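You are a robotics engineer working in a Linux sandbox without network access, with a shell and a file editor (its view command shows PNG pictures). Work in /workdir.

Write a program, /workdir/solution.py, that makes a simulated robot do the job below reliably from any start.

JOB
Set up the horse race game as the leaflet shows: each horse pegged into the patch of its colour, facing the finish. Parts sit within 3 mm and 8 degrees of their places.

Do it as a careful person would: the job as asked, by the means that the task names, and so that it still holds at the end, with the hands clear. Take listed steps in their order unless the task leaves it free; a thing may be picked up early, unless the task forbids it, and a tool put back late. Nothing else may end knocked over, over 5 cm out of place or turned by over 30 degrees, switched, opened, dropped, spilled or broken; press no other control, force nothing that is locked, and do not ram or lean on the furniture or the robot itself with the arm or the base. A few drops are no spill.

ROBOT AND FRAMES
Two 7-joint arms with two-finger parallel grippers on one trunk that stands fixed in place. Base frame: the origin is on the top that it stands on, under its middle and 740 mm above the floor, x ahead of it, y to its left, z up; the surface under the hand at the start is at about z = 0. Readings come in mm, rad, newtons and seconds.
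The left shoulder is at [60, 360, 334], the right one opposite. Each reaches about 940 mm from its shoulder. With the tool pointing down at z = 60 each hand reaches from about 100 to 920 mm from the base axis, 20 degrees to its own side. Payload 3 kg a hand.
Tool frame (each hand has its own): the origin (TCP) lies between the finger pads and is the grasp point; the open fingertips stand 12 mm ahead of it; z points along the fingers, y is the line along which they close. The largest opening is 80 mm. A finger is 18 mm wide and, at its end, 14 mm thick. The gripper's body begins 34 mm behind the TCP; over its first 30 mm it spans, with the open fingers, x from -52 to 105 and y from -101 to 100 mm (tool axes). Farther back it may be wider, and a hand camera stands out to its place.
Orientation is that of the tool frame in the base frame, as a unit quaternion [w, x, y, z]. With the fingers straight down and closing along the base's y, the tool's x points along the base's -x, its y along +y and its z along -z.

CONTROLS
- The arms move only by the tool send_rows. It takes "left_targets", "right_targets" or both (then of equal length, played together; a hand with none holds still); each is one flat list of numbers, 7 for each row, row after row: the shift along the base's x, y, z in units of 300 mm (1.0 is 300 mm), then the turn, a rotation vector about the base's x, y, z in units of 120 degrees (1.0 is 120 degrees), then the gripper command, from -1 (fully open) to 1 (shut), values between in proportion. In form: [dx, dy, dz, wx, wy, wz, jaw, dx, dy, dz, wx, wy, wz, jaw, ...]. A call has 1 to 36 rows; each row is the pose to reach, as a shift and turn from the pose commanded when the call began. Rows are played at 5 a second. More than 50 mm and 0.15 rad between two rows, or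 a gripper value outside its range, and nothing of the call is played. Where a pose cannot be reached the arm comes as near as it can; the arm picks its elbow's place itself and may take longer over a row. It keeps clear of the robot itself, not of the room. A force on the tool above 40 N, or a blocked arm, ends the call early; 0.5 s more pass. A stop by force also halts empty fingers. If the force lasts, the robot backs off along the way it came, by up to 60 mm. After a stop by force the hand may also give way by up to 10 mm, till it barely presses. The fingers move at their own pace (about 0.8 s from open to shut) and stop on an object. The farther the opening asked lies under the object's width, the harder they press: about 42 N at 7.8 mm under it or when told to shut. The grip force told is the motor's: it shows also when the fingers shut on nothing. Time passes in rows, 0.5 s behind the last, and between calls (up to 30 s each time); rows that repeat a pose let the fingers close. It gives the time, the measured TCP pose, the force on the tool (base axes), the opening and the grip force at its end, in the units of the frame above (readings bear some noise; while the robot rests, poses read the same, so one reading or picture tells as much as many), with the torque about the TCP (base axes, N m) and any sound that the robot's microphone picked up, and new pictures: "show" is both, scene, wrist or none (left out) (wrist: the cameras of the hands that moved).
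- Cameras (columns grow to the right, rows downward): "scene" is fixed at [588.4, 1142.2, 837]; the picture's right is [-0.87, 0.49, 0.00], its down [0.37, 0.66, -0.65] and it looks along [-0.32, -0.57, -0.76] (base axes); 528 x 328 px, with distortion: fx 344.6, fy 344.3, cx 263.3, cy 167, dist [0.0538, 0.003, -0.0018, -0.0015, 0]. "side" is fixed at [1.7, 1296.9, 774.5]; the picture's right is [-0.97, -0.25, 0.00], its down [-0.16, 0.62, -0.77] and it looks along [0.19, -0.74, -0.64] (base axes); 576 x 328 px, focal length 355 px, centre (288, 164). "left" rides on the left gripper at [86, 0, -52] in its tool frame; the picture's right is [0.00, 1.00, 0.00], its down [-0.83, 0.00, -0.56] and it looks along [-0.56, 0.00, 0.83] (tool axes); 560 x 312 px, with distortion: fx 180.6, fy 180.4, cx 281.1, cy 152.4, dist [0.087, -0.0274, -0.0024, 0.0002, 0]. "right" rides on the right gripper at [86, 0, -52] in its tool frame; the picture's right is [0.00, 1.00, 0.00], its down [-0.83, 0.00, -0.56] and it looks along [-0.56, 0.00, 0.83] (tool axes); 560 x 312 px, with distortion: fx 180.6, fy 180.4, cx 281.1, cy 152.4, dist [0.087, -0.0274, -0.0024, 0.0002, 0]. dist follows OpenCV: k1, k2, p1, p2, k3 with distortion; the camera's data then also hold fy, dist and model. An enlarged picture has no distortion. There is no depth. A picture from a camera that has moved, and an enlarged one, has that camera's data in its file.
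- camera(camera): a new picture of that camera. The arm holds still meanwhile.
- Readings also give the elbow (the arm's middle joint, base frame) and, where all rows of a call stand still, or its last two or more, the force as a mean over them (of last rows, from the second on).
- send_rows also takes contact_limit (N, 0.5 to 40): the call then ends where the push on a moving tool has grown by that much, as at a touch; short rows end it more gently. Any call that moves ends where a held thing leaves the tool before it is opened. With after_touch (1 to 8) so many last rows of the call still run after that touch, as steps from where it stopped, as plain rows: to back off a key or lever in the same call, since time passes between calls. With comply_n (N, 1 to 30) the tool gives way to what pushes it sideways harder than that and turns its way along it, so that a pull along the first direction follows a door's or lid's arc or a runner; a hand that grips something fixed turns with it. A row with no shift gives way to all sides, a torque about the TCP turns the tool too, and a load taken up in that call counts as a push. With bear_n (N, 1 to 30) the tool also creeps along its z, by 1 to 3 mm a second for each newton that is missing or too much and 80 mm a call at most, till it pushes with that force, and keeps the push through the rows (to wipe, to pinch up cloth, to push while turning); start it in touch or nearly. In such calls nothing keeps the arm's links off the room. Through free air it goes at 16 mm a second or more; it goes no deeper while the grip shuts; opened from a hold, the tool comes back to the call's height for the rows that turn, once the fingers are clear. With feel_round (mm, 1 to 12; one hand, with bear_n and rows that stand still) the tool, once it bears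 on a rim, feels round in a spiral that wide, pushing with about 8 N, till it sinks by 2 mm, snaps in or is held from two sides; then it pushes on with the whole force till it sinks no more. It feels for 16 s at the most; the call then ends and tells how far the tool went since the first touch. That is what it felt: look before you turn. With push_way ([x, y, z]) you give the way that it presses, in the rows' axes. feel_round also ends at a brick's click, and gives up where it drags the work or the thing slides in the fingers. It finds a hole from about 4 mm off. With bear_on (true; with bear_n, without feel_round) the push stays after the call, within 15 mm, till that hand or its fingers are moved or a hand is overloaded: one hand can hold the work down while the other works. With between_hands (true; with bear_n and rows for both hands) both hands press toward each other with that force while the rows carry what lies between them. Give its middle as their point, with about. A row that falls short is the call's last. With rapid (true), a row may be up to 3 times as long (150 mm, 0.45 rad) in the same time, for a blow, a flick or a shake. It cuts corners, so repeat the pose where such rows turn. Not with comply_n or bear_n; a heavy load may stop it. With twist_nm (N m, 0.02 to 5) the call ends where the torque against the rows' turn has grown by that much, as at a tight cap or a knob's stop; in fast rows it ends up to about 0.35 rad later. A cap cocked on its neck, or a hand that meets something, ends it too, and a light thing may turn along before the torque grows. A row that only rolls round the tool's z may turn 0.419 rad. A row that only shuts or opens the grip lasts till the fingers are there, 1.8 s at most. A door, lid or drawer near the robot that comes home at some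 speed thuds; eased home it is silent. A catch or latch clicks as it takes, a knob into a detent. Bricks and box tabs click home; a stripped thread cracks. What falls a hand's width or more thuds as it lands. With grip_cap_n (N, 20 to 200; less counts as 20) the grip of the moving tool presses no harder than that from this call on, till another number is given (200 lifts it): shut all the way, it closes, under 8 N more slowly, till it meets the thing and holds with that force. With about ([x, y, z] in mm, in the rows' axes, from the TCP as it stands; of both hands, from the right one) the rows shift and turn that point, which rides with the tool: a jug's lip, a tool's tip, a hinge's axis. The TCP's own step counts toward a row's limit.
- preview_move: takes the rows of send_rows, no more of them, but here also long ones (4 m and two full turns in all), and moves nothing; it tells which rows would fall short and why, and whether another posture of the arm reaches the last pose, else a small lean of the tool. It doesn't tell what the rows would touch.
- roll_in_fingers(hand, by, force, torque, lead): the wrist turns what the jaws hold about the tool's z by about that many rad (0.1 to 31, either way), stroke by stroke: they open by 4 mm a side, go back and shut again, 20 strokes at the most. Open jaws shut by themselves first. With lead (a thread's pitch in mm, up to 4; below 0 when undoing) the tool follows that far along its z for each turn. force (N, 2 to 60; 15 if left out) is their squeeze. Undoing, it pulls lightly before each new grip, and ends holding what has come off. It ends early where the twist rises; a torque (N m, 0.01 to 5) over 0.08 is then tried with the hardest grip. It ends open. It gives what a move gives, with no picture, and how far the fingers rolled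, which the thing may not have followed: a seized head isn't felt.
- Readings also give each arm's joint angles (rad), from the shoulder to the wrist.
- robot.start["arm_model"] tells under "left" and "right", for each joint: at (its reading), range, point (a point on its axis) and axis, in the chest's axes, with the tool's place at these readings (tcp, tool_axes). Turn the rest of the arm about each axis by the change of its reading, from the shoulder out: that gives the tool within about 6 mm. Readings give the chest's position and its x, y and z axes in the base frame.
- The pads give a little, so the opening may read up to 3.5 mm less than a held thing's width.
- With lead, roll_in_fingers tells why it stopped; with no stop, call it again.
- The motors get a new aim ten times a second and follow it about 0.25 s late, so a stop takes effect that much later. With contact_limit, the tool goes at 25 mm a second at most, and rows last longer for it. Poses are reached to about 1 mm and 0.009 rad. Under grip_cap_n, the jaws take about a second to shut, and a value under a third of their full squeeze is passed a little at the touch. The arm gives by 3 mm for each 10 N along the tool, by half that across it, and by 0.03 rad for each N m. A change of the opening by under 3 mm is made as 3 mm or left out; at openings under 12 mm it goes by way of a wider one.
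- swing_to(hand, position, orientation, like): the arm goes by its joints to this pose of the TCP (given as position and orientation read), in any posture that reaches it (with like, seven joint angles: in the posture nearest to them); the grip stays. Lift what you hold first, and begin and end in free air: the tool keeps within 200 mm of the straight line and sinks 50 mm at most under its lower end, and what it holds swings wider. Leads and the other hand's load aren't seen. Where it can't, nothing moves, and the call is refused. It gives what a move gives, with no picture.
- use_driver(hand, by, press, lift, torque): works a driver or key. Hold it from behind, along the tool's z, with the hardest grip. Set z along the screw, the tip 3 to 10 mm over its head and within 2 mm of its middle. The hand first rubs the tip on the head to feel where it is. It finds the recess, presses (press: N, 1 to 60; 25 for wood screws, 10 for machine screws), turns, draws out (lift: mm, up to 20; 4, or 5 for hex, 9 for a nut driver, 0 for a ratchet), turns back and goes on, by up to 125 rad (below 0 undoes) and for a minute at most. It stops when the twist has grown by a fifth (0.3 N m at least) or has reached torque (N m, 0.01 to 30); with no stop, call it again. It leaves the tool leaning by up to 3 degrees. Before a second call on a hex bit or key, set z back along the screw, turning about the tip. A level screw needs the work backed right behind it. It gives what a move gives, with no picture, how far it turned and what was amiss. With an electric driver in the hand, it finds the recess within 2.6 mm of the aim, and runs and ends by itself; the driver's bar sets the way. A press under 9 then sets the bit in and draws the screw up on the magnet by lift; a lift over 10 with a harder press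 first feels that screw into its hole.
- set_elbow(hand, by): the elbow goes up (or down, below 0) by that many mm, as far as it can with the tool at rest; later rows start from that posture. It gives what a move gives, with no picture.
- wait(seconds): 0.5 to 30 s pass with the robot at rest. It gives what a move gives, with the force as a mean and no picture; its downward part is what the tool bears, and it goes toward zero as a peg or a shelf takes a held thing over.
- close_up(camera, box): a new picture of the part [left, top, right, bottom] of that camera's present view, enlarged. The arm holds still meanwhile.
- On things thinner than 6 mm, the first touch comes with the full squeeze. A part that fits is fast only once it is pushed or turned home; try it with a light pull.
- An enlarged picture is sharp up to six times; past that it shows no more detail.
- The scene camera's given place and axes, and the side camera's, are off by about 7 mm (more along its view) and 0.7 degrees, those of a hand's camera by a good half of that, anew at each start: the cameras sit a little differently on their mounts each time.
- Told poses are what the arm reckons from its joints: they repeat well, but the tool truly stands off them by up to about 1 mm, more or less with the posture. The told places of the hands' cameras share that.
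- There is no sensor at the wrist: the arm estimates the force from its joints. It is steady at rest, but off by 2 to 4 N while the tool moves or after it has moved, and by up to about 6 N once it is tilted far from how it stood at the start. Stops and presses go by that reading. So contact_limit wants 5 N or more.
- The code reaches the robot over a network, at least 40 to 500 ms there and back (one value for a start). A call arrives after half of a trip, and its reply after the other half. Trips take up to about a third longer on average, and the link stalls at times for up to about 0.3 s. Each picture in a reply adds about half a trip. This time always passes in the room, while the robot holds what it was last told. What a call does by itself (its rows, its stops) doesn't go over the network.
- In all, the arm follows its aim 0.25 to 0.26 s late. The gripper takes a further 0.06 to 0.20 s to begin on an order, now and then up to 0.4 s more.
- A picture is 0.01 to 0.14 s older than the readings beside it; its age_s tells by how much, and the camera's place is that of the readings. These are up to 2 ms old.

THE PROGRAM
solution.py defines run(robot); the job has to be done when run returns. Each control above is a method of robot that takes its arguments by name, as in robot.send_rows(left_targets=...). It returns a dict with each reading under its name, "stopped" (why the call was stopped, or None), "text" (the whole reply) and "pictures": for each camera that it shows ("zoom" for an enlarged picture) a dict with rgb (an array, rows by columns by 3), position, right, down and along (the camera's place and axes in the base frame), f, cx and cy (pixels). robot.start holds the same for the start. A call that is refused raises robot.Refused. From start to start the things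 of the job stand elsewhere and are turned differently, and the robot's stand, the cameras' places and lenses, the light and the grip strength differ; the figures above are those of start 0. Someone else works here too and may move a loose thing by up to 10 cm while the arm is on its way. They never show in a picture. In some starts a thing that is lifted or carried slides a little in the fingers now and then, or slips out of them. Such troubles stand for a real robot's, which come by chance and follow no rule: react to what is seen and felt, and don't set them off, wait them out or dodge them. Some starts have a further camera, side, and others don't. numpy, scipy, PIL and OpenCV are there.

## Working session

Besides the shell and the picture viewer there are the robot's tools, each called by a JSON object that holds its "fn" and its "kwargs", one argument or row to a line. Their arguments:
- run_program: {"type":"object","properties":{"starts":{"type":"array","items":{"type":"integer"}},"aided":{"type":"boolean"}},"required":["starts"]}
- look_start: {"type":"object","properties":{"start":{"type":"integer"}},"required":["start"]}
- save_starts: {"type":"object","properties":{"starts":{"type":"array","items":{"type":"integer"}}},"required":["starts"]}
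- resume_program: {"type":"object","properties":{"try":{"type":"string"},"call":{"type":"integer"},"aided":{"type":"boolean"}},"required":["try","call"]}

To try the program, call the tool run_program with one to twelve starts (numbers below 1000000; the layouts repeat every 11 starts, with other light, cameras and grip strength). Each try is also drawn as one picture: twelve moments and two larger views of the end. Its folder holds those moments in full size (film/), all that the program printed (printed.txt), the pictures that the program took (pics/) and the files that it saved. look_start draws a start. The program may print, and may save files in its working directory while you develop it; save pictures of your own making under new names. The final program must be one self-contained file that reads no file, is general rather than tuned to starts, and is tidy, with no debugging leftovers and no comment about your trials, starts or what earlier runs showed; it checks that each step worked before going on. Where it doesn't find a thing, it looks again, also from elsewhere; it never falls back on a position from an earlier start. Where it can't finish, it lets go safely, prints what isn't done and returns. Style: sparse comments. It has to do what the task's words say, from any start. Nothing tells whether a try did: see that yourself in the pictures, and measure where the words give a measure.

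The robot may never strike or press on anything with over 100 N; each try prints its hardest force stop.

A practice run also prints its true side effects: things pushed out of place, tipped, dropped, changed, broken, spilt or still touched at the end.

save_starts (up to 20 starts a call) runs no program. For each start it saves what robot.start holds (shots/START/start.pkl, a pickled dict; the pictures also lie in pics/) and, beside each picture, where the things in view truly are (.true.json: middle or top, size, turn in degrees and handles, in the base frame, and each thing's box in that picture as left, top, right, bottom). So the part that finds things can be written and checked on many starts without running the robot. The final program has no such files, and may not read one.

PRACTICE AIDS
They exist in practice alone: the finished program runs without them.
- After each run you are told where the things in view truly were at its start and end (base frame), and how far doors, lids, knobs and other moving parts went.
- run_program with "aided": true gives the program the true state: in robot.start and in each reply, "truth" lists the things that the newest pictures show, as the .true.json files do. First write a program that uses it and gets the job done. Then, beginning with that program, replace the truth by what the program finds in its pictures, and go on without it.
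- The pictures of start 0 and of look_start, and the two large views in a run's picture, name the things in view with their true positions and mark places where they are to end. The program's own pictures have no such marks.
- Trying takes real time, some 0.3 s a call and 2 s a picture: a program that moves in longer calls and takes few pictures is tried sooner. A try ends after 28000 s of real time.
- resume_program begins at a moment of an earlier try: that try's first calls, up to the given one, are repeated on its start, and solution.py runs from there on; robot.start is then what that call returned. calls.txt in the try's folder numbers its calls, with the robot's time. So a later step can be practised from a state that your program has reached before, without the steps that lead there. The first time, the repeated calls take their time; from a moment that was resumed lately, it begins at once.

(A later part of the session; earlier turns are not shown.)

```bash
cd /workdir; cat src/f_cell.py src/h_planning.py
```

```text
# ---------------------------------------------------------------- the table and what is on it

class Thing:
    def __init__(self, name, shape, colour):
        self.name, self.shape, self.colour = name, shape, colour
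        self.T, self.known, self.rivals, self.not_at, self.doubts, self.shoves = None, False, [], [], 0, 0
        self.colours = np.where(shape.colours == "own", colour, shape.colours)
        self.shades = sorted(set(self.colours) - {""})
        self.palette = np.where(self.colours == "", -1, np.searchsorted(self.shades, self.colours))

    @property
    def centre(self):
        return apply(self.T, self.shape.centre)

    def solids(self):
        return [] if self.T is None else [box.at(self.T) for box in self.shape.boxes]


class Cell:
    def __init__(self, robot):
        self.robot = robot
        self.arms = [Arm(self, side) for side in ("left", "right")]
        self.board, self.leaflet = Thing("board", BOARD, "wood"), Thing("leaflet", LEAFLET, "wood")
        self.blocks = [Thing("block", shape, "wood") for shape in BLOCKS]
        self.parts = ([Thing(f"{colour} horse", HORSE, colour) for colour in PATCHES]
                      + [Thing("fence", FENCE, "white") for _ in range(4)] + [Thing("cup", CUP, "gold")]
                      + [Thing("post", POST, "red") for _ in range(2)] + [Thing("beam", BEAM, "red")])
        self.surveyed = False

    def call(self, control, **arguments):
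        reply = getattr(self.robot, control)(**arguments)
        if "left_position" in reply:
            for arm in self.arms:
                arm.read(reply)
        return reply

    def bounds(self):
        """Room that the arms keep out of: the walls, the next game, and where nothing has been looked at yet."""
        wall = self.board.T[1, 3] + 1020 if self.board.known else max(510, self.robot.start["left_position"][1] + 140)
        out = [Box((715, -2000, 0), (900, 2000, 1200)), Box((-500, wall, 0), (900, 2000, 1200))]
        if self.board.T is None:
            return out + [Box((-100, -2000, 0), (800, 2000, 280))]
        x, y = self.board.T[:2, 3]
        out += [Box((440, -2000, 0), (900, y - 620, 285)), Box((160, -2000, 0), (900, y - 620, 130)),
                Box((160, -2000, 0), (900, y - 470, 35))]
        if self.leaflet.T is None:
            out.append(Box((x + 140, y - 300, 0), (900, y + 300, 275)))
        return out if self.surveyed else out + [Box((-100, -2000, 0), (900, 2000, 115))]

    def floors(self):
        return [solid for thing in [self.board] + self.blocks for solid in thing.solids()]

    def fixtures(self):
        return self.bounds() + self.leaflet.solids()

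    def part_solids(self, but=None):
        return [solid for part in self.parts if part is not but for solid in part.solids()]

    def solids(self, but=None):
        return [TABLE] + self.floors() + self.fixtures() + self.part_solids(but)

    def obstructions(self, part):
        return self.floors() + self.leaflet.solids()[:1] + self.part_solids(part)

    def holder(self, part):
        return next((arm for arm in self.arms if arm.load is part), None)

    def sits_in(self, part, name, slot):
        return part.name == name and part.known and not self.holder(part) and part.shape.offset(part.T, self.board.T @ slot) < 3

    def is_seated(self, part):
        return any(self.sits_in(part, *step) for step in SLOTS)

    def loose(self):
        return [part for part in self.parts if part.known and not self.holder(part) and not self.is_seated(part)]

    def is_filled(self, name, slot):
        return any(self.sits_in(part, name, slot) for part in self.parts)

    def unfilled(self):
        return [(name, slot) for name, slot in SLOTS if not self.is_filled(name, slot)]

    def stands_on(self, part, floor):
        return part.T is not None and not self.holder(part) and floor.solids()[0].distance(part.centre * [1, 1, 0]) < 2

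    def move_floor(self, floor, T):
        """Sets the pose of the board or a block, and takes along what stands on it."""
        if floor.T is not None:
            T = max(T @ floor.shape.symmetries, key=lambda option: option[:3, 0] @ floor.T[:3, 0])
            for part in self.parts:
                if self.stands_on(part, floor):
                    part.T = T @ inv(floor.T) @ part.T
        floor.T, floor.known = T, True

    def photograph(self, camera, lo, hi, zoom=None):
        """The part lo to hi of a camera's view, in one enlargement or, at a given zoom, pieced together from several."""
        full = np.array(self.robot.start["pictures"][camera]["rgb"].shape[1::-1], float)
        lo, hi = np.clip(lo, 0, full - 20), np.clip(hi, 20, full)
        size = full / max(zoom or 1, min(6, (full / (hi - lo)).min()))
        counts = np.ceil((hi - lo - size - 1) / (size - 8)).clip(0).astype(int) + 1
        starts = [np.linspace(a, b - s, n) if n > 1 else [np.clip((a + b - s) / 2, 0, f - s)]
                  for a, b, s, n, f in zip(lo, hi, size, counts, full)]
        tiles = [self.call("close_up", camera=camera, box=[*corner.tolist(), *(corner + size).tolist()])["pictures"]["zoom"]
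                 for corner in lattice(*starts)]
        if len(tiles) == 1:
            return tiles[0]
        f = tiles[0]["f"]
        corners = np.array([(np.array([[0, 0], full - 1]) - [t["cx"], t["cy"]]) * f / t["f"] for t in tiles])
        grid = corners.reshape(*counts, 2, 2)
        origin = np.array([grid[0, :, 0, 0].max(), grid[:, 0, 0, 1].max()])
        extent = np.array([grid[-1, :, 1, 0].min(), grid[:, -1, 1, 1].min()]) - origin
        canvas = np.zeros((int(extent[1]), int(extent[0]), 4), np.float32)
        for tile, corner in zip(tiles, corners[:, 0] - origin):
            layer = np.dstack([tile["rgb"], np.ones(tile["rgb"].shape[:2])]).astype(np.float32)
            layer = cv2.warpAffine(layer, np.c_[np.eye(2) * f / tile["f"], corner], canvas.shape[1::-1])
            shared, filled = (layer[..., 3] > .999) & (canvas[..., 3] > .999), layer[..., 3] > .999
            if shared.sum() > 200:
                layer[..., :3] *= np.median((canvas[shared, :3] + 1) / (layer[shared, :3] + 1), 0)
            canvas[filled] = layer[filled]
        canvas = canvas[..., :3].clip(0, 255).astype(np.uint8)
        return dict(tiles[0], rgb=canvas, cx=-origin[0], cy=-origin[1])


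# ---------------------------------------------------------------- choosing grips

# A hold is the part's pose in the tool frame; a station is where and how an arm takes or leaves the part.
Hold = namedtuple("Hold", "T width cost")
Station = namedtuple("Station", "cost arm hold T q opening closing")
Meeting = namedtuple("Meeting", "giver giving taker taking hold T")
RISE, BACK_OFF, HANDOVER_COST = 60, 55, 5
AJAR, PUSH_GAP = 15, 6

# Closing axis, middle of the gripped spot, width there and a cost.
GRIP_SPOTS = {
    HORSE: [(s * axis, *rest) for s in (1, -1) for axis, *rest in (
        (Y_AXIS, (0, 0, 22), 10, 0), (Y_AXIS, (-10, 0, 23), 10, .5), (Y_AXIS, (10, 0, 24), 10, .4), (Y_AXIS, (17, 0, 31), 10, 1.5),
        (X_AXIS, (0, 0, 22), 62, 1.5), (X_AXIS, (0, 0, -1), 50, .5), (Z_AXIS, (-3, 0, 15), 30.5, 1.5))],
    FENCE: [(Y_AXIS, (x, 0, z), width, cost + (z - 19) / 20) for z in (19, 25)
            for x, width, cost in ((0, 10, .1), (-24, 8, 0), (24, 8, 0), (-48, 10, 1.5), (48, 10, 1.5))]
    + [(Z_AXIS, (0, 0, 15), 30, .5), (Z_AXIS, (-30, 0, 18.5), 20, .3), (Z_AXIS, (30, 0, 18.5), 20, .3)],
    CUP: [(Y_AXIS, (0, 0, 32), 25.6, 0), (Y_AXIS, (0, 0, 2), 22, .5)],
    POST: [(Y_AXIS, (0, 0, z), 14, cost) for z, cost in ((18, .5), (32, .2), (46, 0), (57, 0), (67, .3))],
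    BEAM: [(axis, (x, 0, z), width, abs(x) / 100) for axis, z, width in ((Y_AXIS, 14, 16), (Z_AXIS, 13, 26))
           for x in (-75, -55, -30, 0, 30, 55, 75)]}
# Roll and yaw by which the hand may be askew to the part, from square on to bold.
SKEWS = [[(0, 0)], list(lattice((0, -4, 4, -8, 8), (0,))), [*lattice((0, -8, 8, -16, 16), (0, -15, 15, -30, 30)), *lattice((-25, 25, -35, 35), (0,))]]


@functools.cache
def holds_of(shape):
    holds = []
    for axis, centre, width, cost in GRIP_SPOTS[shape]:
        tools = np.array([frame(axis, np.roll(np.abs(axis), 1), centre) @ turn("y", a) @ shift(z=-depth)
                          for a, depth in lattice(np.arange(0, 360, 15), (0, 4.5, 8.5) + (13,) * bool(axis[2]))])
        X = apply(inv(tools), shape.skin[::3])
        free = np.minimum(clearance(PALM, X, 5) - 3.5, clearance(fingers(width + 1), X, 1)).min(1) > 0
        holds += [Hold(inv(T), width, cost + (np.linalg.norm(T[:3, 3] - centre) / 8) ** 2) for T in tools[free]]
    return holds


def is_watchable(shape, hold):
    """Whether the hand's camera has an end of the held part in view."""
    d = apply(inv(CAMERA) @ hold, np.array([(x, 0, shape.hi[2]) for x in (shape.lo[0], shape.hi[0])]))
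    return shape is not BEAM or (np.abs(d[:, 1]) < .72 * d[:, 2]).any()


def crowding(gap, least):
    return np.where(gap < least, np.inf, 2 * (1 - np.minimum(gap, 9) / 9) ** 2)


def hand_cost(cell, part, tools, opening):
    """A cost for each tool pose that grows as the hand nears anything but the part."""
    X = apply(tools, hand_points(opening))
    others = [apply(other.T, other.shape.hull) for other in cell.parts if other is not part and other.T is not None]
    others = np.vstack(others + [np.zeros((0, 3))])
    others = others[np.linalg.norm(others - tools[:, :3, 3].mean(0), axis=1) < 240]
    return (crowding(clearance([TABLE] + cell.floors(), X, 9).min(1), 1.2) / 2 + crowding(clearance(cell.fixtures(), X, 9).min(1), 1.5)
            + crowding(clearance(PALM + fingers(opening), apply(inv(tools), others), 9).min(1, initial=9), 1.5))


def askew(tools, pivots, roll, yaw):
    turns = Rotation.from_rotvec(np.radians(yaw) * Z_AXIS) * Rotation.from_rotvec(np.radians(roll) * unit(np.cross(tools[:, :3, 1], Z_AXIS)))
    out = tools.copy()
    out[:, :3, :3], out[:, :3, 3] = turns.as_matrix() @ tools[:, :3, :3], pivots + turns.apply(tools[:, :3, 3] - pivots)
    return out


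def approaches(cell, part, T, holds, skews, placing):
    """The free tool poses from above for the part at T: rows of cost, hold number, pose and opening."""
    square = T @ part.shape.symmetries[:, None] @ inv(np.array([hold.T for hold in holds]))
    slant = np.abs(square[..., 2, 1])
    turns, which = np.nonzero((square[..., 2, 2] < -.45) & (slant < np.clip(slant.min(0) + .05, .2, .2 if placing else .72)))
    square, found = square[turns, which], []
    widths = np.array([hold.width for hold in holds])[which]
    for roll, yaw in skews if len(square) else ():
        tools = askew(square, (T if placing else square)[..., :3, 3], roll, yaw)
        cost = abs(roll) / (3 if placing else 5) + abs(yaw) / 8 + 3 * (1 + tools[:, 2, 2]) + placing * 10 * (tools[:, 2, 2] + .68).clip(0)
        cost += 8 * (np.abs(square[:, 2, 1]) - .2).clip(0)
        wanted = apply(tools, hand_points(10, fine=False))[..., 2].min(1) > 1
        for width, (spare, price) in itertools.product(set(widths), ((7, 0),) if placing else ((14, 0), (7, .8))):
            rows, opening = np.flatnonzero(wanted & (widths == width)), min(80, width + spare + .6 * abs(yaw) + .3 * abs(roll) * (not placing))
            if len(rows) and (roll or yaw) and not placing:
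                rows = rows[clearance(PALM + fingers(opening), apply(inv(tools[rows]) @ T, part.shape.skin[::5]), 3).min(1) > 2]
            for i, near in zip(rows, hand_cost(cell, part, tools[rows], opening)) if len(rows) else ():
                wanted[i] = near > .8
                if near < np.inf:
                    found.append((cost[i] + near + price, which[i], tools[i], opening))
    return found


def stations(cell, part, found, holds, arms, closing=EYE):
    """For each arm and hold the best of the approaches, the cheapest first. Closing is a move that has to follow."""
    best, tools = {}, np.array([row[2] for row in found])
    for arm in arms if found else ():
        q, strain = arm.free_postures(closing @ tools, shift(z=RISE) @ tools, cell.solids(part), arm.other.berth(arm.other.rest))
        totals = strain + arm.reluctance + [row[0] + HANDOVER_COST * (closing is not EYE) for row in found]
        for i in np.argsort(totals)[:np.isfinite(totals).sum()]:
            _, number, tool, opening = found[i]
            best.setdefault((arm, number), Station(totals[i], arm, holds[number], tool, q[i], opening, closing))
    return sorted(best.values(), key=lambda station: station.cost + station.hold.cost)


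def takings(cell, part, holds, boldness):
    pegged = clearance(cell.floors(), apply(part.T, part.shape.hull)).min() < -5
    skews = SKEWS[min(boldness, 2 - pegged) * (not part.shape.is_round)]
    return stations(cell, part, approaches(cell, part, part.T, holds, skews, False), holds, cell.arms)


def hinged_leavings(cell, fence, goal, holds, arms, end):
    """Ways to set a fence ajar, with the peg at one end in its hole, and then to push its other end home."""
    reach = end * PEG_REACH[FENCE]
    yaw = end * AJAR * np.sign((inv(cell.board.T) @ goal)[1, 3])
    T = goal @ shift(reach) @ turn("z", yaw) @ shift(z=3) @ turn("y", end * 4.2) @ shift(-reach)
    if clearance(cell.part_solids(fence), apply(T, FENCE.hull)).min() < 3:
        return []
    free, home = (apply(place, np.array([-1.1 * reach, 0, 25])) * [1, 1, 0] for place in (T, goal))
    closing = shift(*home) @ turn("z", yaw / 2) @ shift(*-free)
    found = [(cost, number, tool, opening) for cost, number, tool, opening in approaches(cell, fence, T, holds, SKEWS[0], True)
             if np.linalg.norm((tool[:3, 3] - free)[:2]) < 9 and hand_cost(cell, fence, closing @ tool[None], opening + 6) < np.inf]
    return stations(cell, fence, found, holds, arms, closing)


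def leavings(cell, part, goal, holds, arms, boldness):
    strays = [solid for other in cell.loose() if other is not part for solid in other.solids()]
    if clearance(strays, apply(goal, part.shape.skin[::5])).min() < 2:
        return []
    skews = SKEWS[min(boldness, 1) * (not part.shape.is_round)]
    found = stations(cell, part, approaches(cell, part, goal, holds, skews, True), holds, arms)
    if part.shape is FENCE and boldness and not any(station.cost < HANDOVER_COST + 2 for station in found):
        found += [station for end in (1, -1) for station in hinged_leavings(cell, part, goal, holds, arms, end)]
    return sorted(found, key=lambda station: station.cost + station.hold.cost)


def sharing_costs(shape, first, seconds):
    """How well each second hold goes with the first: costs, and the second's tool pose in the first's frame."""
    tools = first.T @ shape.symmetries[::1 + shape.is_round, None] @ inv(np.array([hold.T for hold in seconds]))
    mine, gap = PALM + fingers(first.width + 10), np.zeros(tools.shape[:2])
    apart = np.linalg.norm(tools[..., :3, 3] - 150 * tools[..., :3, 2] + 150 * Z_AXIS, axis=-1) > 150
    for width in {hold.width for hold in seconds}:
        rows = np.array([hold.width == width for hold in seconds]) & apart
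        gap[rows] = clearance(mine, apply(tools[rows], hand_points(width + 14, fine=False)), 15).min(1, initial=15)
    cost = 1.5 * crowding(gap * .6, 2.5) + .6 * np.abs(tools[..., 2, 2] + .2)
    return cost.min(0), tools[cost.argmin(0), np.arange(len(seconds))]


def meeting(cell, part, giver, first, second, relative):
    """Postures in which the giver, with the first hold, can pass the part on, or None."""
    taker = giver.other
    sweeps = [relative @ shift(z=-back) for back in (0, 15, 35)] + [shift(z=back) @ relative for back in (15, 35)]
    if clearance(PALM + fingers(first.width + 10), apply(np.array(sweeps), hand_points(second.width + 14))).min() < 3.5:
        return None
    wrists = np.array([-200 * Z_AXIS, apply(relative, -200 * Z_AXIS)])
    across = unit(wrists[1] - wrists[0]) * np.sign(taker.chain.shoulder[1])
    middle = relative[:3, 3] / 2
    up = wrists.mean(0) - middle + [1, .1, 0]
    local = inv(frame(across, unit(up - (up @ across) * across), middle))
    board = cell.board.T[1, 3]
    places = lattice((300, 390, 480), np.linspace(0, .8 * board, 2 + int(abs(board) / 150)), (190, 260, 340), (-35, 0, 35), (0, 35, 70))
    tools = np.array([shift(x, y, z) @ turn("z", yaw) @ turn("y", -pitch) @ local for x, y, z, yaw, pitch in places])
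    solids = cell.solids(part)
    giving, cost = giver.free_postures(tools, tools @ shift(z=-BACK_OFF), solids, [])
    taking, strain = taker.free_postures(tools @ relative, tools @ relative @ shift(z=-BACK_OFF), solids, [])
    cost = .5 * (cost + strain) + (places[:, 2] - 190) / 200 + np.abs(places[:, 1] - board) / 500
    laden = np.vstack([hand_points(first.width + 10, fine=False), apply(first.T, part.shape.hull)])
    for i in np.argsort(cost)[:min(40, np.isfinite(cost).sum())]:
        sides = (giver, giving[i], laden, taking[i]), (taker, taking[i], hand_points(second.width + 14, fine=False), giving[i])
        if all(arm.room(q, points, solids + STAND + arm.other.links(opposite)[:WRIST + 2])[0] > 22 for arm, q, points, opposite in sides):
            return Meeting(giver, giving[i], taker, taking[i], second, relative)
    return None


def relays(cell, part, starts, ends):
    """Ways from a start to an end by one or two hand-overs: their costs, ends and hand-overs, the cheapest first."""
    shape, holds, ways = part.shape, holds_of(part.shape), []
    for start in starts[:30]:
        others = [end for end in ends if end.arm is not start.arm][:60]
        for end, cost, relative in zip(others, *sharing_costs(shape, start.hold, [end.hold for end in others])) if others else ():
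            ways.append((HANDOVER_COST + cost + end.hold.cost, start, end, [(start.arm, start.hold, end.hold, relative)]))
    if min((way[0] + way[1].cost + way[2].cost for way in ways), default=np.inf) > 3.2 * HANDOVER_COST:
        prices = np.array([hold.cost for hold in holds])
        for arm in cell.arms:
            firsts, lasts = ([(s, *sharing_costs(shape, s.hold, holds)) for s in [s for s in side if s.arm is arm][:10]] for side in (starts, ends))
            for (start, there, outward), (end, back, inward) in itertools.product(firsts, lasts):
                i = np.argmin(there + back + prices)
                steps = [(arm, start.hold, holds[i], outward[i]), (arm.other, holds[i], end.hold, inv(inward[i]))]
                ways.append((2 * HANDOVER_COST + there[i] + back[i] + prices[i] + end.hold.cost, start, end, steps))
    ways = [(cost + start.cost + start.hold.cost + end.cost, start, end, steps) for cost, start, end, steps in ways]
    return sorted((way for way in ways if way[0] < np.inf), key=lambda way: way[0])


def plan(cell, part, goal):
    """The cheapest way to bring the part to its goal: its cost and the stations and meetings on it, none if there is no way."""
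    holds, holder, best = holds_of(part.shape), cell.holder(part), (np.inf, [])
    for boldness, enough in enumerate((7, 30, 0)):
        if holder:
            starts = [Station(0, holder, holder.held(), None, None, None, None)]
            ends = leavings(cell, part, goal, [starts[0].hold], [holder], boldness)
        else:
            starts, ends = takings(cell, part, holds, boldness), []
        if not ends or ends[0].cost > 2 * HANDOVER_COST:
            ends += leavings(cell, part, goal, [hold for hold in holds if is_watchable(part.shape, hold.T)], cell.arms, boldness)
        direct = [(start.cost + start.hold.cost + end.cost, [start, end]) for start in starts for end in ends
                  if start.arm is end.arm and start.hold is end.hold]
        best = min(direct + [best], key=lambda way: way[0])
        for cost, start, end, steps in relays(cell, part, starts, ends)[:12] if boldness and best[0] > 2 * HANDOVER_COST else ():
            meetings = [meeting(cell, part, *step) for step in steps] if cost < best[0] else [None]
            if all(meetings):
                best = cost, [start, *meetings, end]
        if best[0] < enough:
            break
    return best


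def slides(cell, part):
    """Level shifts by which the part can be pushed over what it lies on, the shortest first."""
    X, floors, found = apply(part.T, part.shape.hull), cell.floors(), []
    limits = [(solid, min(solid.distance(X).min() - 3, 1)) for solid in cell.solids(part)[1:] + STAND]
    for bearing in np.radians(heading(cell.board.T[:3, 0]) + np.arange(0, 360, 2.5)):
        steps = np.arange(0, 400, 8)[:, None] * [np.cos(bearing), np.sin(bearing), 0]
        feet = (part.centre + steps) * [1, 1, 0] + Z_AXIS
        free = ((clearance(floors, feet) < 0) | (clearance(floors, feet[0]) > 0)) & (feet[:, 0] >= min(feet[0, 0], 60))
        for solid, least in limits:
            free &= clearance([solid], X + steps[:, None], 2).min(1) > least
        found += list(steps[np.logical_and.accumulate(free)][3:])
    return sorted(found, key=np.linalg.norm)


def pushes(cell, part, way):
    """The ways to set the shut fingers down behind the part so as to push it this way, the cheapest first."""
    track = shift(*part.centre[:2]) @ turn("z", heading(way))
    X, tools, costs = apply(inv(track) @ part.T, part.shape.skin[::3]), [], []
    for aside, level, yaw, tilt in lattice((0, -14, 14), (3, 13, BOARD_HEIGHT + 3), np.arange(0, 360, 15), np.arange(-60, 61, 15)):
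        T = shift(0, aside, level) @ turn("z", yaw) @ DOWNWARD @ turn("y", tilt) @ shift(9 * np.sign(tilt), 0, -12)
        low = apply(T, hand_points(0))
        low = low[low[:, 2] < max(X[:, 2].max(), level) + 3]
        ahead = X[(X[:, 1] > low[:, 1].min() - 4) & (X[:, 1] < low[:, 1].max() + 4) & (X[:, 2] > level + 1)]
        if len(ahead) > 5:
            tools.append(track @ shift(ahead[:, 0].min() - low[:, 0].max() - PUSH_GAP) @ T)
            costs.append(abs(aside) / 4 + level / 20 + abs(tilt) / 30 + 1.5 * abs(np.sin(np.radians(2 * yaw))))
    costs += hand_cost(cell, part, np.array(tools), 0)
    found = [(costs[i], i, tools[i], 0) for i in np.flatnonzero(costs < np.inf)]
    return stations(cell, part, found, [Hold(EYE, 0, 0)] * len(tools), cell.arms)


def clear_share(cell, part, push, step):
    """How much of this shift the pushing arm can make while it stays clear."""
    arm, shares, hand = push.arm, span(0, 1, 15 / np.linalg.norm(step)), hand_points(0, fine=False)
    tools, track = np.array([shift(*share * step) @ push.T for share in shares]), [push.q]
    for T in tools[np.logical_and.accumulate(hand_cost(cell, part, tools, 0) < np.inf)][1:]:
        q = arm.nearest_posture(T, track[-1])
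        if q is None or arm.travel(q, track[-1]) > .6 or arm.moved(q, RISE) is None:
            break
        track.append(q)
    gaps = np.minimum(arm.room(track, hand[:0], cell.solids(part)), arm.room(track, hand, arm.other.berth(arm.other.rest)))
    return shares[:len(track)][np.logical_and.accumulate(gaps > 2)].max(initial=0)


def shoving(cell, part):
    """How to push a part that can't be gripped to where it can, or at least has more room; or None."""
    home, goals, best = part.T, [], (np.inf, None)
    lengthwise = heading(home[:3, (part.shape.hi - part.shape.lo).argmax()])
    for step in slides(cell, part):
        length = np.linalg.norm(step)
        if all(length / 40 < price + 12 and np.linalg.norm(step - other) > 20 + length / 8 for price, other in goals):
            part.T = shift(*step) @ home
            grips = [grip.cost + grip.hold.cost for grip in takings(cell, part, holds_of(part.shape), 0)]
            room = clearance(cell.leaflet.solids() + KEEP_OFF, part.centre, 130) + clearance(cell.part_solids(part), part.centre, 50)
            slant = abs(np.sin(2 * np.radians(heading(step) - lengthwise)))
            goals.append((length / 40 + min(grips + [40 - room / 8]) + 3 - room / 60 + 3 * slant, step))
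    part.T = home
    for price, step in sorted(goals, key=lambda goal: goal[0])[:40]:
        step = step + PUSH_GAP * unit(step)
        for push in pushes(cell, part, step)[:30] if price + 1 < best[0] else ():
            share = clear_share(cell, part, push, step) if price + push.cost < best[0] else 0
            cost = price + push.cost + (share < 1) * (16 - 12 * share)
            if share * np.linalg.norm(step) > 20 + PUSH_GAP and cost < best[0]:
                best = cost, push._replace(closing=shift(*share * step))
    return best[1]
```

```bash
cd /workdir; cat src/b2_models.py src/g_finding.py; cat dev/wrap.py dev/drops.py dev/st.py dev/ed.py
```

```text
PATCHES = {"yellow": (-132, 18), "blue": (-68, 54), "red": (-132, 90),
           "black": (-68, -90), "orange": (-132, -54), "purple": (-68, -18)}
BOARD_HEIGHT, BLOCK_HEIGHT, PEG, POST_HEIGHT = 22, 20, 10, 76
HORSE_OUTLINE = [
    (-28.7, 29.8), (-31, 27.9), (-24.9, 24.7), (-18, 25.9), (-17.6, 22.8), (-19.7, 18.9), (-24.3, 17.3),
    (-30.4, 11.9), (-28.6, 9.9), (-23.3, 14), (-18.1, 14.8), (-14.4, 16.5), (-14.8, 14), (-18.4, 11.8), (-21.4, 6),
    (-18.4, 6), (-16.2, 9.7), (-10.6, 12.3), (-7.4, 17.8), (-2, 16.6), (4.9, 16.7), (9.2, 13.4), (12.1, 11),
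    (7.3, 7.7), (8.2, 6), (10.4, 6), (16.2, 10.4), (13.2, 15.9), (18.8, 15.4), (28.6, 9.2), (29.8, 11.6),
    (19.7, 19), (14.4, 20.4), (15, 24.1), (18.1, 29.1), (21.1, 29.1), (25.6, 25.3), (29.3, 24.7), (31, 27.2),
    (27.6, 32.2), (24.2, 35.9), (23.4, 40), (21.2, 37.2), (16.2, 37.9), (17.3, 35.9), (11.6, 35.9), (13.1, 34.1),
    (7.5, 32.4), (4.4, 29.1), (-3.2, 27.7), (-10.4, 29.7), (-15.6, 29.1), (-19.2, 31), (-24.3, 31.6), (-29.7, 35.8)]


def peg(x=0.0):
    return lathe([(0, -PEG), (1.5, -PEG), (3, 1.5 - PEG), (3, 0), (0, 0)], "wood", x)


def horse_shape():
    label = [(-6, 17), (6, 17), (6, 27), (-6, 27)]
    marks = [stroke((a[0], 5 * s, a[1]), (b[0], 5 * s, b[1]), s * Y_AXIS, 0, 1.6)
             for s in (1, -1) for a, b in zip(label, label[1:] + label[:1])]

    def paint(X, normals, colours):
        colours[(np.abs(normals[:, 1]) > .5) & (np.abs(X[:, 0]) < 6.5) & (np.abs(X[:, 2] - 22) < 5.5)] = ""

    boxes = [Box((-31, -5, 9), (31, 5, 36)), Box((12, -5, 36), (26, 5, 40)), Box((-25, -6.5, 0), (25, 6.5, 9)),
             Box((-19, -3, -PEG), (19, 3, 0))]
    pieces = [prism(HORSE_OUTLINE, 5, "own"), slab(-25, 25, 0, 6, 6.5, "wood", .8), peg(-16), peg(16)]
    return Shape(pieces, {0: 360, 93: 360, -93: 360}, marks, paint, boxes)


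def fence_shape():
    posts = [slab(x - 5, x + 5, 0, 30, 5, "own", .8, 2) for x in (-48, 0, 48)]
    rails = [slab(-56, 56, z, z + 7, 4, "own", .8, 2) for z in (8.5, 21.5)]
    boxes = [Box((-56, -5, 8), (56, 5, 30))] + [Box((x - 5, -5, z), (x + 5, 5, 8)) for x, z in ((-48, -PEG), (0, 0), (48, -PEG))]
    return Shape(posts + rails + [peg(-48), peg(48)], {0: 180, 90: 360, 180: 180}, boxes=boxes, turns=2)


def cup_shape():
    profile = [(0, 0), (11, 0), (11, 4.5), (4, 7), (4, 15), (11, 22), (13, 40), (11.5, 40), (9.7, 23), (0, 19)]
    boxes = [Box((-12, -12, 18), (12, 12, 40)), Box((-10, -10, 0), (10, 10, 6)), Box((-3, -3, -PEG), (3, 3, 18))]
    return Shape([lathe(profile, "own"), peg()], {0: 0, 87: 360, 180: 0}, boxes=boxes, turns=ROUND)


def post_shape():
    bands, top = np.linspace(14.6, 70.6, 6), POST_HEIGHT
    shaft = lathe([(0, 0), (9, 0), (9, 4), (7, 6), (7, top), (0, top)], "white")
    tip = lathe([(0, top), (3, top), (3, top + 8.5), (1.5, top + PEG), (0, top + PEG)], "wood")

    def paint(X, normals, colours):
        colours[np.searchsorted(bands, X[:, 2]) % 2 == 1] = "own"

    boxes = [Box((-7, -7, 0), (7, 7, top)), Box((-3, -3, -PEG), (3, 3, top + PEG))]
    marks = [ring(z * Z_AXIS, 7, 24, upright=True) for z in bands]
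    return Shape([shaft, tip, peg()], {0: 0, 91.6: 360}, marks, paint, boxes, turns=ROUND)


def beam_shape():
    def paint(X, normals, colours):
        colours[(np.abs(normals[:, 1]) > .5) & (np.abs(X[:, 0]) < 64)] = ""

    return Shape([slab(-134, 134, 0, 26, 8, "own", 1.2, 2)], {0: 180, 90: 180}, paint=paint, convex=True, turns=2)


def block_shape(length, width):
    return Shape([slab(-length / 2, length / 2, -BLOCK_HEIGHT, 0, width / 2, "own", 1.5, 4)], {0: 180}, convex=True, turns=2)


def leaflet_shape():
    """The lowest strip of the sheet with its two pictures; the boxes take in the whole stand."""
    lean = turn("y", -62)
    outline = apply(lean, np.array([(0, 0, -3), (100, 0, -3), (100, 0, 0), (0, 0, 0.)]))[:, ::2]
    pictures = [[(16, -56), (84, -56), (84, -146), (16, -146)], [(15, 130), (56, 152), (73, 84), (43, 50)]]
    marks = [stroke(*apply(lean, np.c_[[a, b], [0, 0]]), lean[:3, 2])
             for corners in pictures for a, b in zip(corners, corners[1:] + corners[:1])]

    def paint(X, normals, colours):
        sheet = X @ lean[:3, :2]
        for corners in pictures:
            colours[[cv2.pointPolygonTest(np.float32(corners), tuple(point), False) > 0 for point in sheet]] = "own"

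    boxes = [Box((0, -210, -24), (300, 210, 0), lean), Box((0, -210, 0), (193, 210, 4)), Box((70, -210, 0), (193, 210, 125))]
    return Shape([prism(outline, 210, "", 0, 4)], {0: 40}, marks, paint, boxes, convex=True)


def board_shape():
    holes = ([(x, y) for x in range(-148, 77, 32) for y in range(-90, 91, 36)]
             + [(x, y) for x in (-152, -56, -24, 72, 116) for y in (-122, 122)] + [(158, 18)])
    marks = [ring(np.array([x, y, 0]), 3.6, 10) for x, y in holes]
    for y, s in itertools.product(range(-108, 109, 36), (1, -1)):
        marks.append(stroke((-175, y + .8 * s, 0), (102, y + .8 * s, 0), Z_AXIS, s, 6))
    for (x, y), s in itertools.product(PATCHES.values(), (1, -1)):
        marks.append(stroke((x - 24, y + 14 * s, 0), (x + 24, y + 14 * s, 0), Z_AXIS, 0, 4))
        marks.append(stroke((x + 28 * s, y - 10, 0), (x + 28 * s, y + 10, 0), Z_AXIS))
    marks += [stroke((x, -108, 0), (x, 108, 0), Z_AXIS, 0, 4) for x in (104, 116, 128)]
    marks += [stroke((104, y, 0), (128, y, 0), Z_AXIS, 0, 6) for y in range(-108, 109, 12)]

    def paint(X, normals, colours):
        top = normals[:, 2] > .5
        colours[top] = "green"
        track = top & (X[:, 0] < 128) & (np.abs(X[:, 1]) < 108)
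        chequer = np.where(((X[track, 0] - 104) // 12 + X[track, 1] // 12) % 2, "black", "white")
        colours[track] = np.where(X[track, 0] > 104, chequer, "own")
        for colour, centre in PATCHES.items():
            colours[top & (np.abs(X[:, :2] - centre) < (26, 12)).all(1)] = colour

    return Shape([slab(-180, 180, -BOARD_HEIGHT, 0, 136, "", 1.5, 4)], {0: 360}, marks, paint, convex=True)


BOARD, LEAFLET, BLOCKS = board_shape(), leaflet_shape(), (block_shape(175, 210), block_shape(130, 240))
HORSE, FENCE, CUP, POST, BEAM = horse_shape(), fence_shape(), cup_shape(), post_shape(), beam_shape()
PEG_REACH = {HORSE: 16, FENCE: 48, CUP: 0, POST: 0, BEAM: 122}

# The leaflet's steps: each part with its pose on the board, whose x points to the finish.
SLOTS = ([(f"{colour} horse", shift(*patch)) for colour, patch in PATCHES.items()]
         + [("fence", shift(x, y)) for y in (122, -122) for x in (-104, 24)] + [("cup", shift(158, 18))]
         + [("post", shift(116, y)) for y in (122, -122)] + [("beam", shift(116, 0, POST_HEIGHT - 1) @ turn("z", 90))])


Find = namedtuple("Find", "score T")


def resting_poses(shape, floors):
    """The ways in which a shape may rest on floors at these heights, with its middle over the origin."""
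    poses = []
    for tilt, period in shape.stances.items():
        T = turn("x", tilt) @ shift(*-shape.centre)
        T = shift(z=-apply(T, shape.skin)[:, 2].min()) @ T
        heights = floors + [floor - PEG for floor in floors if floor and not tilt and shape is not BEAM]
        count = max(1, round(period / min(15, 4.5 + 600 / shape.size)))
        poses += [shift(z=z) @ turn("z", period * (k / count - .5)) @ T for z in heights for k in range(count)]
    return poses


def telling(plans, shape, centre, count):
    """The plans that tell most about a place, with their weights."""
    pairs = sorted(((plan.worth(centre, shape.size / 3), plan) for plan in plans), key=lambda pair: -pair[0])
    used = [pair for pair in pairs[:count] if pair[0] > .3 * pairs[0][0]]
    return [(worth / sum(worth for worth, _ in used), plan) for worth, plan in used]


def is_borne(shape, T, floors):
    """Whether a thing at T rests on the table or on one of the floors, without being sunk into one."""
    X = apply(T, shape.hull)
    gap = clearance(floors, X)
    return gap[shape.hull[:, 2] > -.5].min() > -3.5 and (X[:, 2].min() < 3 or gap[X[:, 2] < X[:, 2].min() + 1].min() < 1.5)


def rate(thing, T, used, reach):
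    """The best place within reach of T over the level, by the thing's colours and outline."""
    step = used[0][1].step
    cells = int(reach / step)
    scores = sum(weight * np.tensordot([.5, 1.2], plan.scores(thing, T, cells), 1) for weight, plan in used)
    best = np.array(np.unravel_index(scores.argmax(), scores.shape))
    return Find(scores.max(), shift(*(best - cells) * step) @ T)


def ranked(finds):
    return sorted(finds, key=lambda find: -find.score)


def distinct(shape, finds, gap, count):
    """The best finds that lie this far from each other."""
    kept = []
    for find in ranked(finds):
        if len(kept) < count and all(shape.offset(find.T, other.T) > gap for other in kept):
            kept.append(find)
    return kept


def match(thing, plans, eye, spot, floors):
    """Poses at which the thing's colours fit round a spot seen from eye, the best first."""
    shape, centre = thing.shape, np.append(spot, PLAN_LEVEL)
    used, found = telling(plans, shape, centre, 2), []
    heights = {round(box.centre[2] + box.extent[2]) for box in floors if box.distance(centre) < .6 * shape.size}
    for T in resting_poses(shape, [0] + sorted(heights)[-1:]) if used else ():
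        rise = (apply(T, shape.centre)[2] - PLAN_LEVEL) / (eye[2] - PLAN_LEVEL)
        found.append(rate(thing, shift(*spot + (eye[:2] - spot) * rise) @ T, used, max(20, .2 * shape.size)))
    return [find for find in ranked(found)[:40] if not floors or is_borne(shape, find.T, floors)]


def headroom(shape, T, floors):
    """How far a thing at T can sink before it meets the table or a floor."""
    X = apply(T, shape.hull)
    tops = [(floor.distance(X * [1, 1, 0] + Z_AXIS) < 0) * 2 * floor.half[2] for floor in floors]
    return (X[:, 2] - np.max(tops + [0 * X[:, 2]], 0)).min()


def tumble(thing, centre, plans, floors):
    """Poses at any tilt at which the thing's colours fit round a place, as of one that fell and leans on something."""
    shape, rng = thing.shape, np.random.default_rng(0)
    used, middle = telling(plans, shape, centre, 3), shift(*-shape.centre)
    levers = np.linalg.norm(np.cross(np.eye(3), shape.hi - shape.lo), axis=1) / 2
    finds = []
    for R in Rotation.random(1200, random_state=rng).as_matrix() if used else ():
        T, ray = pose(R, centre) @ middle, used[0][1].view.eye - centre
        if np.ptp(apply(T, shape.hull)[:, 2]) < 105:
            T = shift(*-headroom(shape, T, floors) * ray / ray[2]) @ T
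            finds.append(rate(thing, T, used, max(20, .2 * shape.size)))
    for spread in (8, 6, 4, 3, 2, 1.5):
        finds = distinct(shape, finds, 1.5 * spread, 8)
        for T, jolt in itertools.product([find.T for find in finds], spread * rng.normal(size=(20, 4))):
            T = shift(z=.6 * jolt[3]) @ T @ inv(middle) @ twist(np.r_[0, 0, 0, jolt[:3] / levers]) @ middle
            finds.append(rate(thing, shift(z=max(0, -PEG - headroom(shape, T, floors))) @ T, used, 4 + 2 * spread))
    return distinct(shape, finds, 5, 6)


def judge(thing, T, plans, blockers, give=.02):
    """Fits the thing to the pictures from T on, and tells how well its edges and colours are borne out."""
    shape, edges, colours = thing.shape, 0, 0
    used = telling(plans, shape, apply(T, shape.centre), 3)
    spreads = [spread for spread in (6, 4, 2.5, 1.5, .8) if spread <= 1.5 * plans[0].step]
    T, _ = refine(shape, T, [plan.view for _, plan in used], on_level(shape, T, give), None, spreads, blockers, 250)
    for weight, plan in used:
        own, support = refine(shape, T, [plan.view], (1, 1, .5, .5, .5, 1), None, (.7, .4), blockers, 300)
        edges += weight * support
        colours += weight * plan.scores(thing, own, 1)[0].max()
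    return Find(edges + .5 * colours, own if len(used) == 1 else T)


def search(thing, plans, floors=(), blockers=(), spots=5):
    """Where the thing may be, the likeliest place first."""
    shape, tried, rough = thing.shape, [], []
    for plan in plans:
        plan.maps.pop(thing.colour, None)
    peaks = sorted(((*peak, plan.view.eye) for plan in plans for peak in plan.peaks(thing)), key=lambda peak: -peak[0])
    for strength, spot, eye in peaks:
        if len(tried) < spots and strength > .25 * peaks[0][0] and all(np.linalg.norm(spot - other) > max(16, .16 * shape.size) for other in tried):
            tried.append(spot)
            rough += match(thing, plans, eye, spot, floors)[:10]
    rough, corners, starts = ranked(rough), shape.corners(), []
    for score, T in rough:
        gaps = [np.abs(apply(T, corners) - apply(other, corners)).max() for other in starts]
        if score > .45 * rough[0][0] and min(gaps, default=99) > 8 and sum(np.linalg.norm(apply(T - other, shape.centre)) < 30 for other in starts) < 4:
            starts.append(T)
    return ranked(judge(thing, T, plans, blockers) for T in starts[:4 + spots])


# DEV
import pickle,time,sys,io,traceback
np.set_printoptions(precision=1,suppress=True,linewidth=220)
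def _show(way):
    if not way[1]: return 'NO WAY'
    o=f'{way[0]:.1f}'
    for st in way[1]:
        if isinstance(st,Station):
            if st.T is None: continue
            o+=f' [{st.arm.side[0]} c{st.cost:.1f} tilt{angle(st.T[:3,2],-Z_AXIS):.0f} roll{np.degrees(np.arcsin(st.T[2,1])):.0f} at{inv(st.hold.T)[:3,3].round()} w{st.hold.width:.0f}+{st.opening-st.hold.width:.0f}{"" if st.closing is EYE else " HINGE"}]'
        else: o+=f' <meet {st.giver.chain.frames(st.giving)[0,6,:3,3].round()} w{st.hold.width:.0f}>'
    return o
_K=np.array([1,1,1,57.3,57.3,57.3])
class _Rec:
    def __init__(s,robot,log):
        s.robot,s.start,s.Refused,s.log,s.n,s.t=robot,robot.start,robot.Refused,log,0,0
        s.out=open('rec.pkl','wb'); pickle.dump(robot.start,s.out); s.truth=[]
    def __getattr__(s,name):
        def f(**k):
            s.n+=1
            if s.n>1800: s.log('CALL CAP'); raise RuntimeError('call cap')
            try: r=getattr(s.robot,name)(**k)
            except s.Refused as e:
                pickle.dump((name,k,str(e)),s.out); s.log('  REFUSED',name,k.get('hand'),np.array(k.get('position',0)),str(e)[:160]); raise
            q=dict(r); q['pictures']={c:dict(p,rgb=cv2.imencode('.png',p['rgb'])[1].tobytes()) for c,p in r.get('pictures',{}).items()}
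            pickle.dump((name,k,q),s.out); s.out.flush(); s.t=r.get('t',s.t); s.truth=r.get('truth') or s.truth
            if name=='send_rows' and r['stopped']:
                sd='left' if 'left_targets' in k else 'right'
                s.log('   rows',sd[0],len(k[sd+'_targets'])//7,np.array(r[sd+'_position']),'F',np.array(r[sd+'_force']),'w',r[sd+'_grip_width'],str(r['stopped']).split('):')[-1][:50])
            if name=='swing_to' and r['stopped']: s.log('   SWING STOPPED',r['text'][:300])
            for line in r.get('text','').split('\n'):
                if 'sound' in line.lower() or 'heard' in line.lower(): s.log('   SOUND',line[:200])
            return r
        return f
def _snapper(G,R,path):
    """dumps cell states at each advance and stock-taking"""
    import pickle
    out=open(path,'wb'); V=G['View']; init=V.__init__; seen={}
    def init2(s,picture,cast=1,mount=G['EYE'],blockers=()):
        init(s,picture,cast,mount,blockers); s.args=(picture,cast)
    V.__init__=init2
    def solid(b): return ('box',b.T,b.half) if hasattr(b,'half') else ('ball',b.centre,b.extent)
    def state(c):
        things=[c.board,c.leaflet]+c.blocks+c.parts
        return dict(n=R.n,surveyed=c.surveyed,truth=R.truth,things=[(t.T,t.known,t.not_at) for t in things],
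                    arms=[dict({k:getattr(a,k) for k in('T','q','width','mount','hold','grasp','opening','reluctance','barred','rest')},load=c.parts.index(a.load) if a.load else None) for a in c.arms])
    def view(v):
        if getattr(v,'key',None) is None:
            v.key=len(seen); seen[v.key]=1; p,cast=v.args
            pickle.dump(('view',v.key,dict(p,rgb=G['cv2'].imencode('.png',p['rgb'])[1].tobytes()),cast,G['inv'](v.told)@v.T,[solid(b) for b in v.blockers]),out)
        return v.key
    adv,stock=G['advance'],G['take_stock']
    def advance(c,name,slot,*a):
        pickle.dump(('advance',state(c),name,slot),out); out.flush(); return adv(c,name,slot,*a)
    def take_stock(c,views,*a,**k):
        pickle.dump(('stock',state(c),[view(v) for v in views]),out); out.flush(); return stock(c,views,*a,**k)
    G['advance'],G['take_stock']=advance,take_stock
_run=run
def run(robot):
    G=globals(); file=open('log.txt','w'); t0=time.process_time()
    def log(*a): print(f'{R.n:4d} {R.t:6.1f} {time.process_time()-t0:4.0f}',*a,file=file,flush=True)
    R=_Rec(robot,log); depth=[]; sup=[]; held=[]; G['LOG']=log; _snapper(G,R,'snap.pkl')
    def tr(name,centre):
        ts=[t for t in R.truth if name in t['name']]
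        if not ts: return ''
        t=min(ts,key=lambda t:np.linalg.norm(centre-t['centre'])); return f"| true {np.array(t['centre'])-centre} yaw {t['yaw']} tilt {t.get('tilt')}"
    def hook(name,before=None,after=None):
        f=G[name]
        def g(*a,**k):
            if before: before(*a,**k)
            depth.append(name)
            try: r=f(*a,**k)
            except Halt as e:
                if len(depth)<3: log('HALT in',name,e)
                raise
            finally: depth.pop()
            if after: after(r,*a,**k)
            return r
        G[name]=g
    names={HORSE:'horse',FENCE:'fence',CUP:'cup',POST:'post',BEAM:'beam',BOARD:'board'}
    def refined(r,shape,T,views,*a,**k):
        sup.append(r[1])
        if depth and depth[-1] in('inspect','aim','hand_over','review'):
            v=views[0]; ax=v.tool if depth[-1]=='gauge' else EYE; C=apply(r[0],shape.centre)
            d=np.r_[(C-apply(T,shape.centre))@ax[:3,:3],untwist(r[0]@inv(T))[3:]@ax[:3,:3]*57.3]
            log('    fit',depth[-1],names[shape],f'{r[1]:.2f}',d,f'yaw {heading(r[0][:3,0]):.1f} tilt {angle(r[0][:3,2],Z_AXIS):.1f}',tr(names[shape],C))
    hook('refine',None,refined)
    hook('glimpse_board',None,lambda r,c:log('glimpse',round(r.score,2),r.T is not None and (r.T[:2,3],round(heading(r.T[:3,0])))))
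    hook('find_board',None,lambda r,c:log('board',len(r),c.board.T[:3,3],round(heading(c.board.T[:3,0]),1)))
    hook('align_camera',None,lambda r,a,*_:log('align',a.side,r,untwist(a.mount)*_K,a.cell.board.T[:3,3],round(heading(a.cell.board.T[:3,0]),1)))
    hook('tour',None,lambda r,*a,**k:log('tour',[v.eye for v in r]))
    hook('search',None,lambda r,th,*a,**k:log('   search',th.name,[(round(float(f.score),2),*apply(f.T,th.shape.centre).round().astype(int).tolist()) for f in r[:5]]))
    hook('tumbled_finds',None,lambda r,th,*a,**k:log('   tumbled',th.name,[(round(float(f.score),2),*apply(f.T,th.shape.centre).round().astype(int).tolist(),round(angle(f.T[:3,2],Z_AXIS))) for f in ranked(r)[:4]]))
    hook('is_doubtful',None,lambda r,th,*a:r and log('   doubtful',th.name))
    hook('take_stock',None,lambda r,c,v,*a:log('stock; missing',[p.name for p in c.parts+c.blocks if not p.known],c.leaflet.T is not None))
    hook('hunt',lambda c,p,*a:log('HUNT',p.name),lambda r,c,p,*a:log(' found',p.name,p.centre,f'tilt {angle(p.T[:3,2],Z_AXIS):.0f}',len(p.rivals),tr(p.name,p.centre)))
    hook('plan',None,lambda r,c,p,g:log(' plan',p.name,p.centre,_show(r)))
    hook('fill',lambda c,n,s:log('=== ',n,s[:3,3]))
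    for n in('pick','hand_over','place'): hook(n,(lambda n:lambda *a:log(' ',n))(n))
    for n in('inspect','aim'): hook(n)
    hook('close_on',None,lambda r,a,h:log('   closed',r,a.width,h.width))
    hook('insert',None,lambda r,a,t:log('   INSERT',r,round(height_over(a,t),1),(a.T-t)[:3,3]))
    def gauged(r,a,v,**k):
        d=a.hold@inv(a.grasp); C=a.load.centre
        log('    gauge',' '.join(f'{s:.2f}' for s in sup[:8]),f'n{len(sup)} {max(sup):.2f}','SLID' if a.grasp is not held[0] else '',(a.hold-held[0])[:3,3],(untwist(a.hold@inv(held[0]))*_K)[3:],f'tilt {angle(a.load.T[:3,2],Z_AXIS):.1f}',tr(names[a.load.shape],C))
    def gauging(a,v,**k): sup.clear(); held[:]=[a.grasp]
    hook('gauge',gauging,gauged)
    hook('check_seat',lambda *a:sup.clear(),lambda r,c,p,seat,v:log('    seat',p.name,r,p.T is seat,' '.join(f'{s:.2f}' for s in sup),tr(names[p.shape],apply(seat,p.shape.centre))))
    hook('review',lambda c:log('REVIEW')); hook('set_aside',lambda *a:log('SET ASIDE'))
    hook('make_room',lambda c,p,g:log('MAKE ROOM',p.name,p.centre))
    hook('shove',lambda c,p,s:log('SHOVE',p.name,p.centre,s.arm.side,f'tilt {angle(s.T[:3,2],-Z_AXIS):.0f}',s.T[:3,3],s.closing[:3,3]),lambda r,c,p,s:log('  shoved to',p.centre,tr(p.name,p.centre)))
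    _run(R); log('end')


import random
_run2=run
def run(robot):
    G=globals(); rng=random.Random(int(robot.start['pictures']['scene']['rgb'].sum())); done=set(); where=[None]
    def drop(arm,p):
        if arm.load and arm.load not in done and rng.random()<p:
            done.add(arm.load); G['LOG']('DROP',arm.load.name,where[0],arm.load.centre)
            arm.grip(min(80,arm.width+14)); arm.grip(0); arm.check({'stopped':None})
    for n in('pick','hand_over','place','insert'):
        def mk(n,f):
            def g(*a): where[0]=n; return f(*a)
            return g
        G[n]=mk(n,G[n])
    g0=G['gauge']; s0=Arm.swing
    def gauge(arm,view,**k): drop(arm,{'pick':.15,'hand_over':.05,'place':.12,'insert':0}[where[0]]); g0(arm,view,**k)
    def swing(arm,q): r=s0(arm,q); drop(arm,.1); return r
    G['gauge']=gauge; Arm.swing=swing
    _run2(robot)
exec(open('/workdir/dev/rec.py').read())
np.set_printoptions(precision=1,suppress=True,linewidth=220)
exec(open('/workdir/dev/wrap.py').read().split('_K=')[0].replace('# DEV',''))
class Snap:
    def __init__(s,run):
        s.dir=glob.glob(f'/workdir/runs/{run}')[0]; s.start=pickle.load(open(s.dir+'/rec.pkl','rb')); f=open(s.dir+'/snap.pkl','rb'); s.pics={}; s.steps=[]
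        try:
            while True:
                e=pickle.load(f)
                if e[0]=='view': s.pics[e[1]]=e[2:]
                else: s.steps.append(e)
        except (EOFError,pickle.UnpicklingError): pass
    def cell(s,st):
        c=Cell(Fake(s.start)); c.surveyed=st['surveyed']; c.truth=st['truth']; c.n=st['n']
        for t,(T,k,na) in zip([c.board,c.leaflet]+c.blocks+c.parts,st['things']): t.T,t.known,t.not_at=T,k,list(na)
        for a,d in zip(c.arms,st['arms']):
            a.__dict__.update(d); a.barred=list(a.barred); a.load=None if d['load'] is None else c.parts[d['load']]
        return c
    def view(s,key):
        p,cast,mount,bl=s.pics[key]; p=dict(p,rgb=cv2.imdecode(np.frombuffer(p['rgb'],np.uint8),1))
        v=View(p,cast,mount,[Box(-b[2],b[2],b[1]) if b[0]=='box' else Ball(b[1],b[2]) for b in bl]); v.raw=p['rgb']; return v
    def at(s,kind,n,i=0):
        e=[e for e in s.steps if e[0]==kind and e[1]['n']>=n][i]; c=s.cell(e[1])
        return (c,e[2],e[3]) if kind=='advance' else (c,[s.view(k) for k in e[2]])
def sub(f,a,b,n=1):
    s=open('/workdir/src/'+f+'.py').read(); assert s.count(a)>=1,(f,a); assert n!=1 or s.count(a)==1,(f,a,s.count(a)); open('/workdir/src/'+f+'.py','w').write(s.replace(a,b))
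def between(f,a,b,new):
    s=open('/workdir/src/'+f+'.py').read(); i=s.index(a); j=s.index(b,i) if b else len(s); open('/workdir/src/'+f+'.py','w').write(s[:i]+new+s[j:])
```

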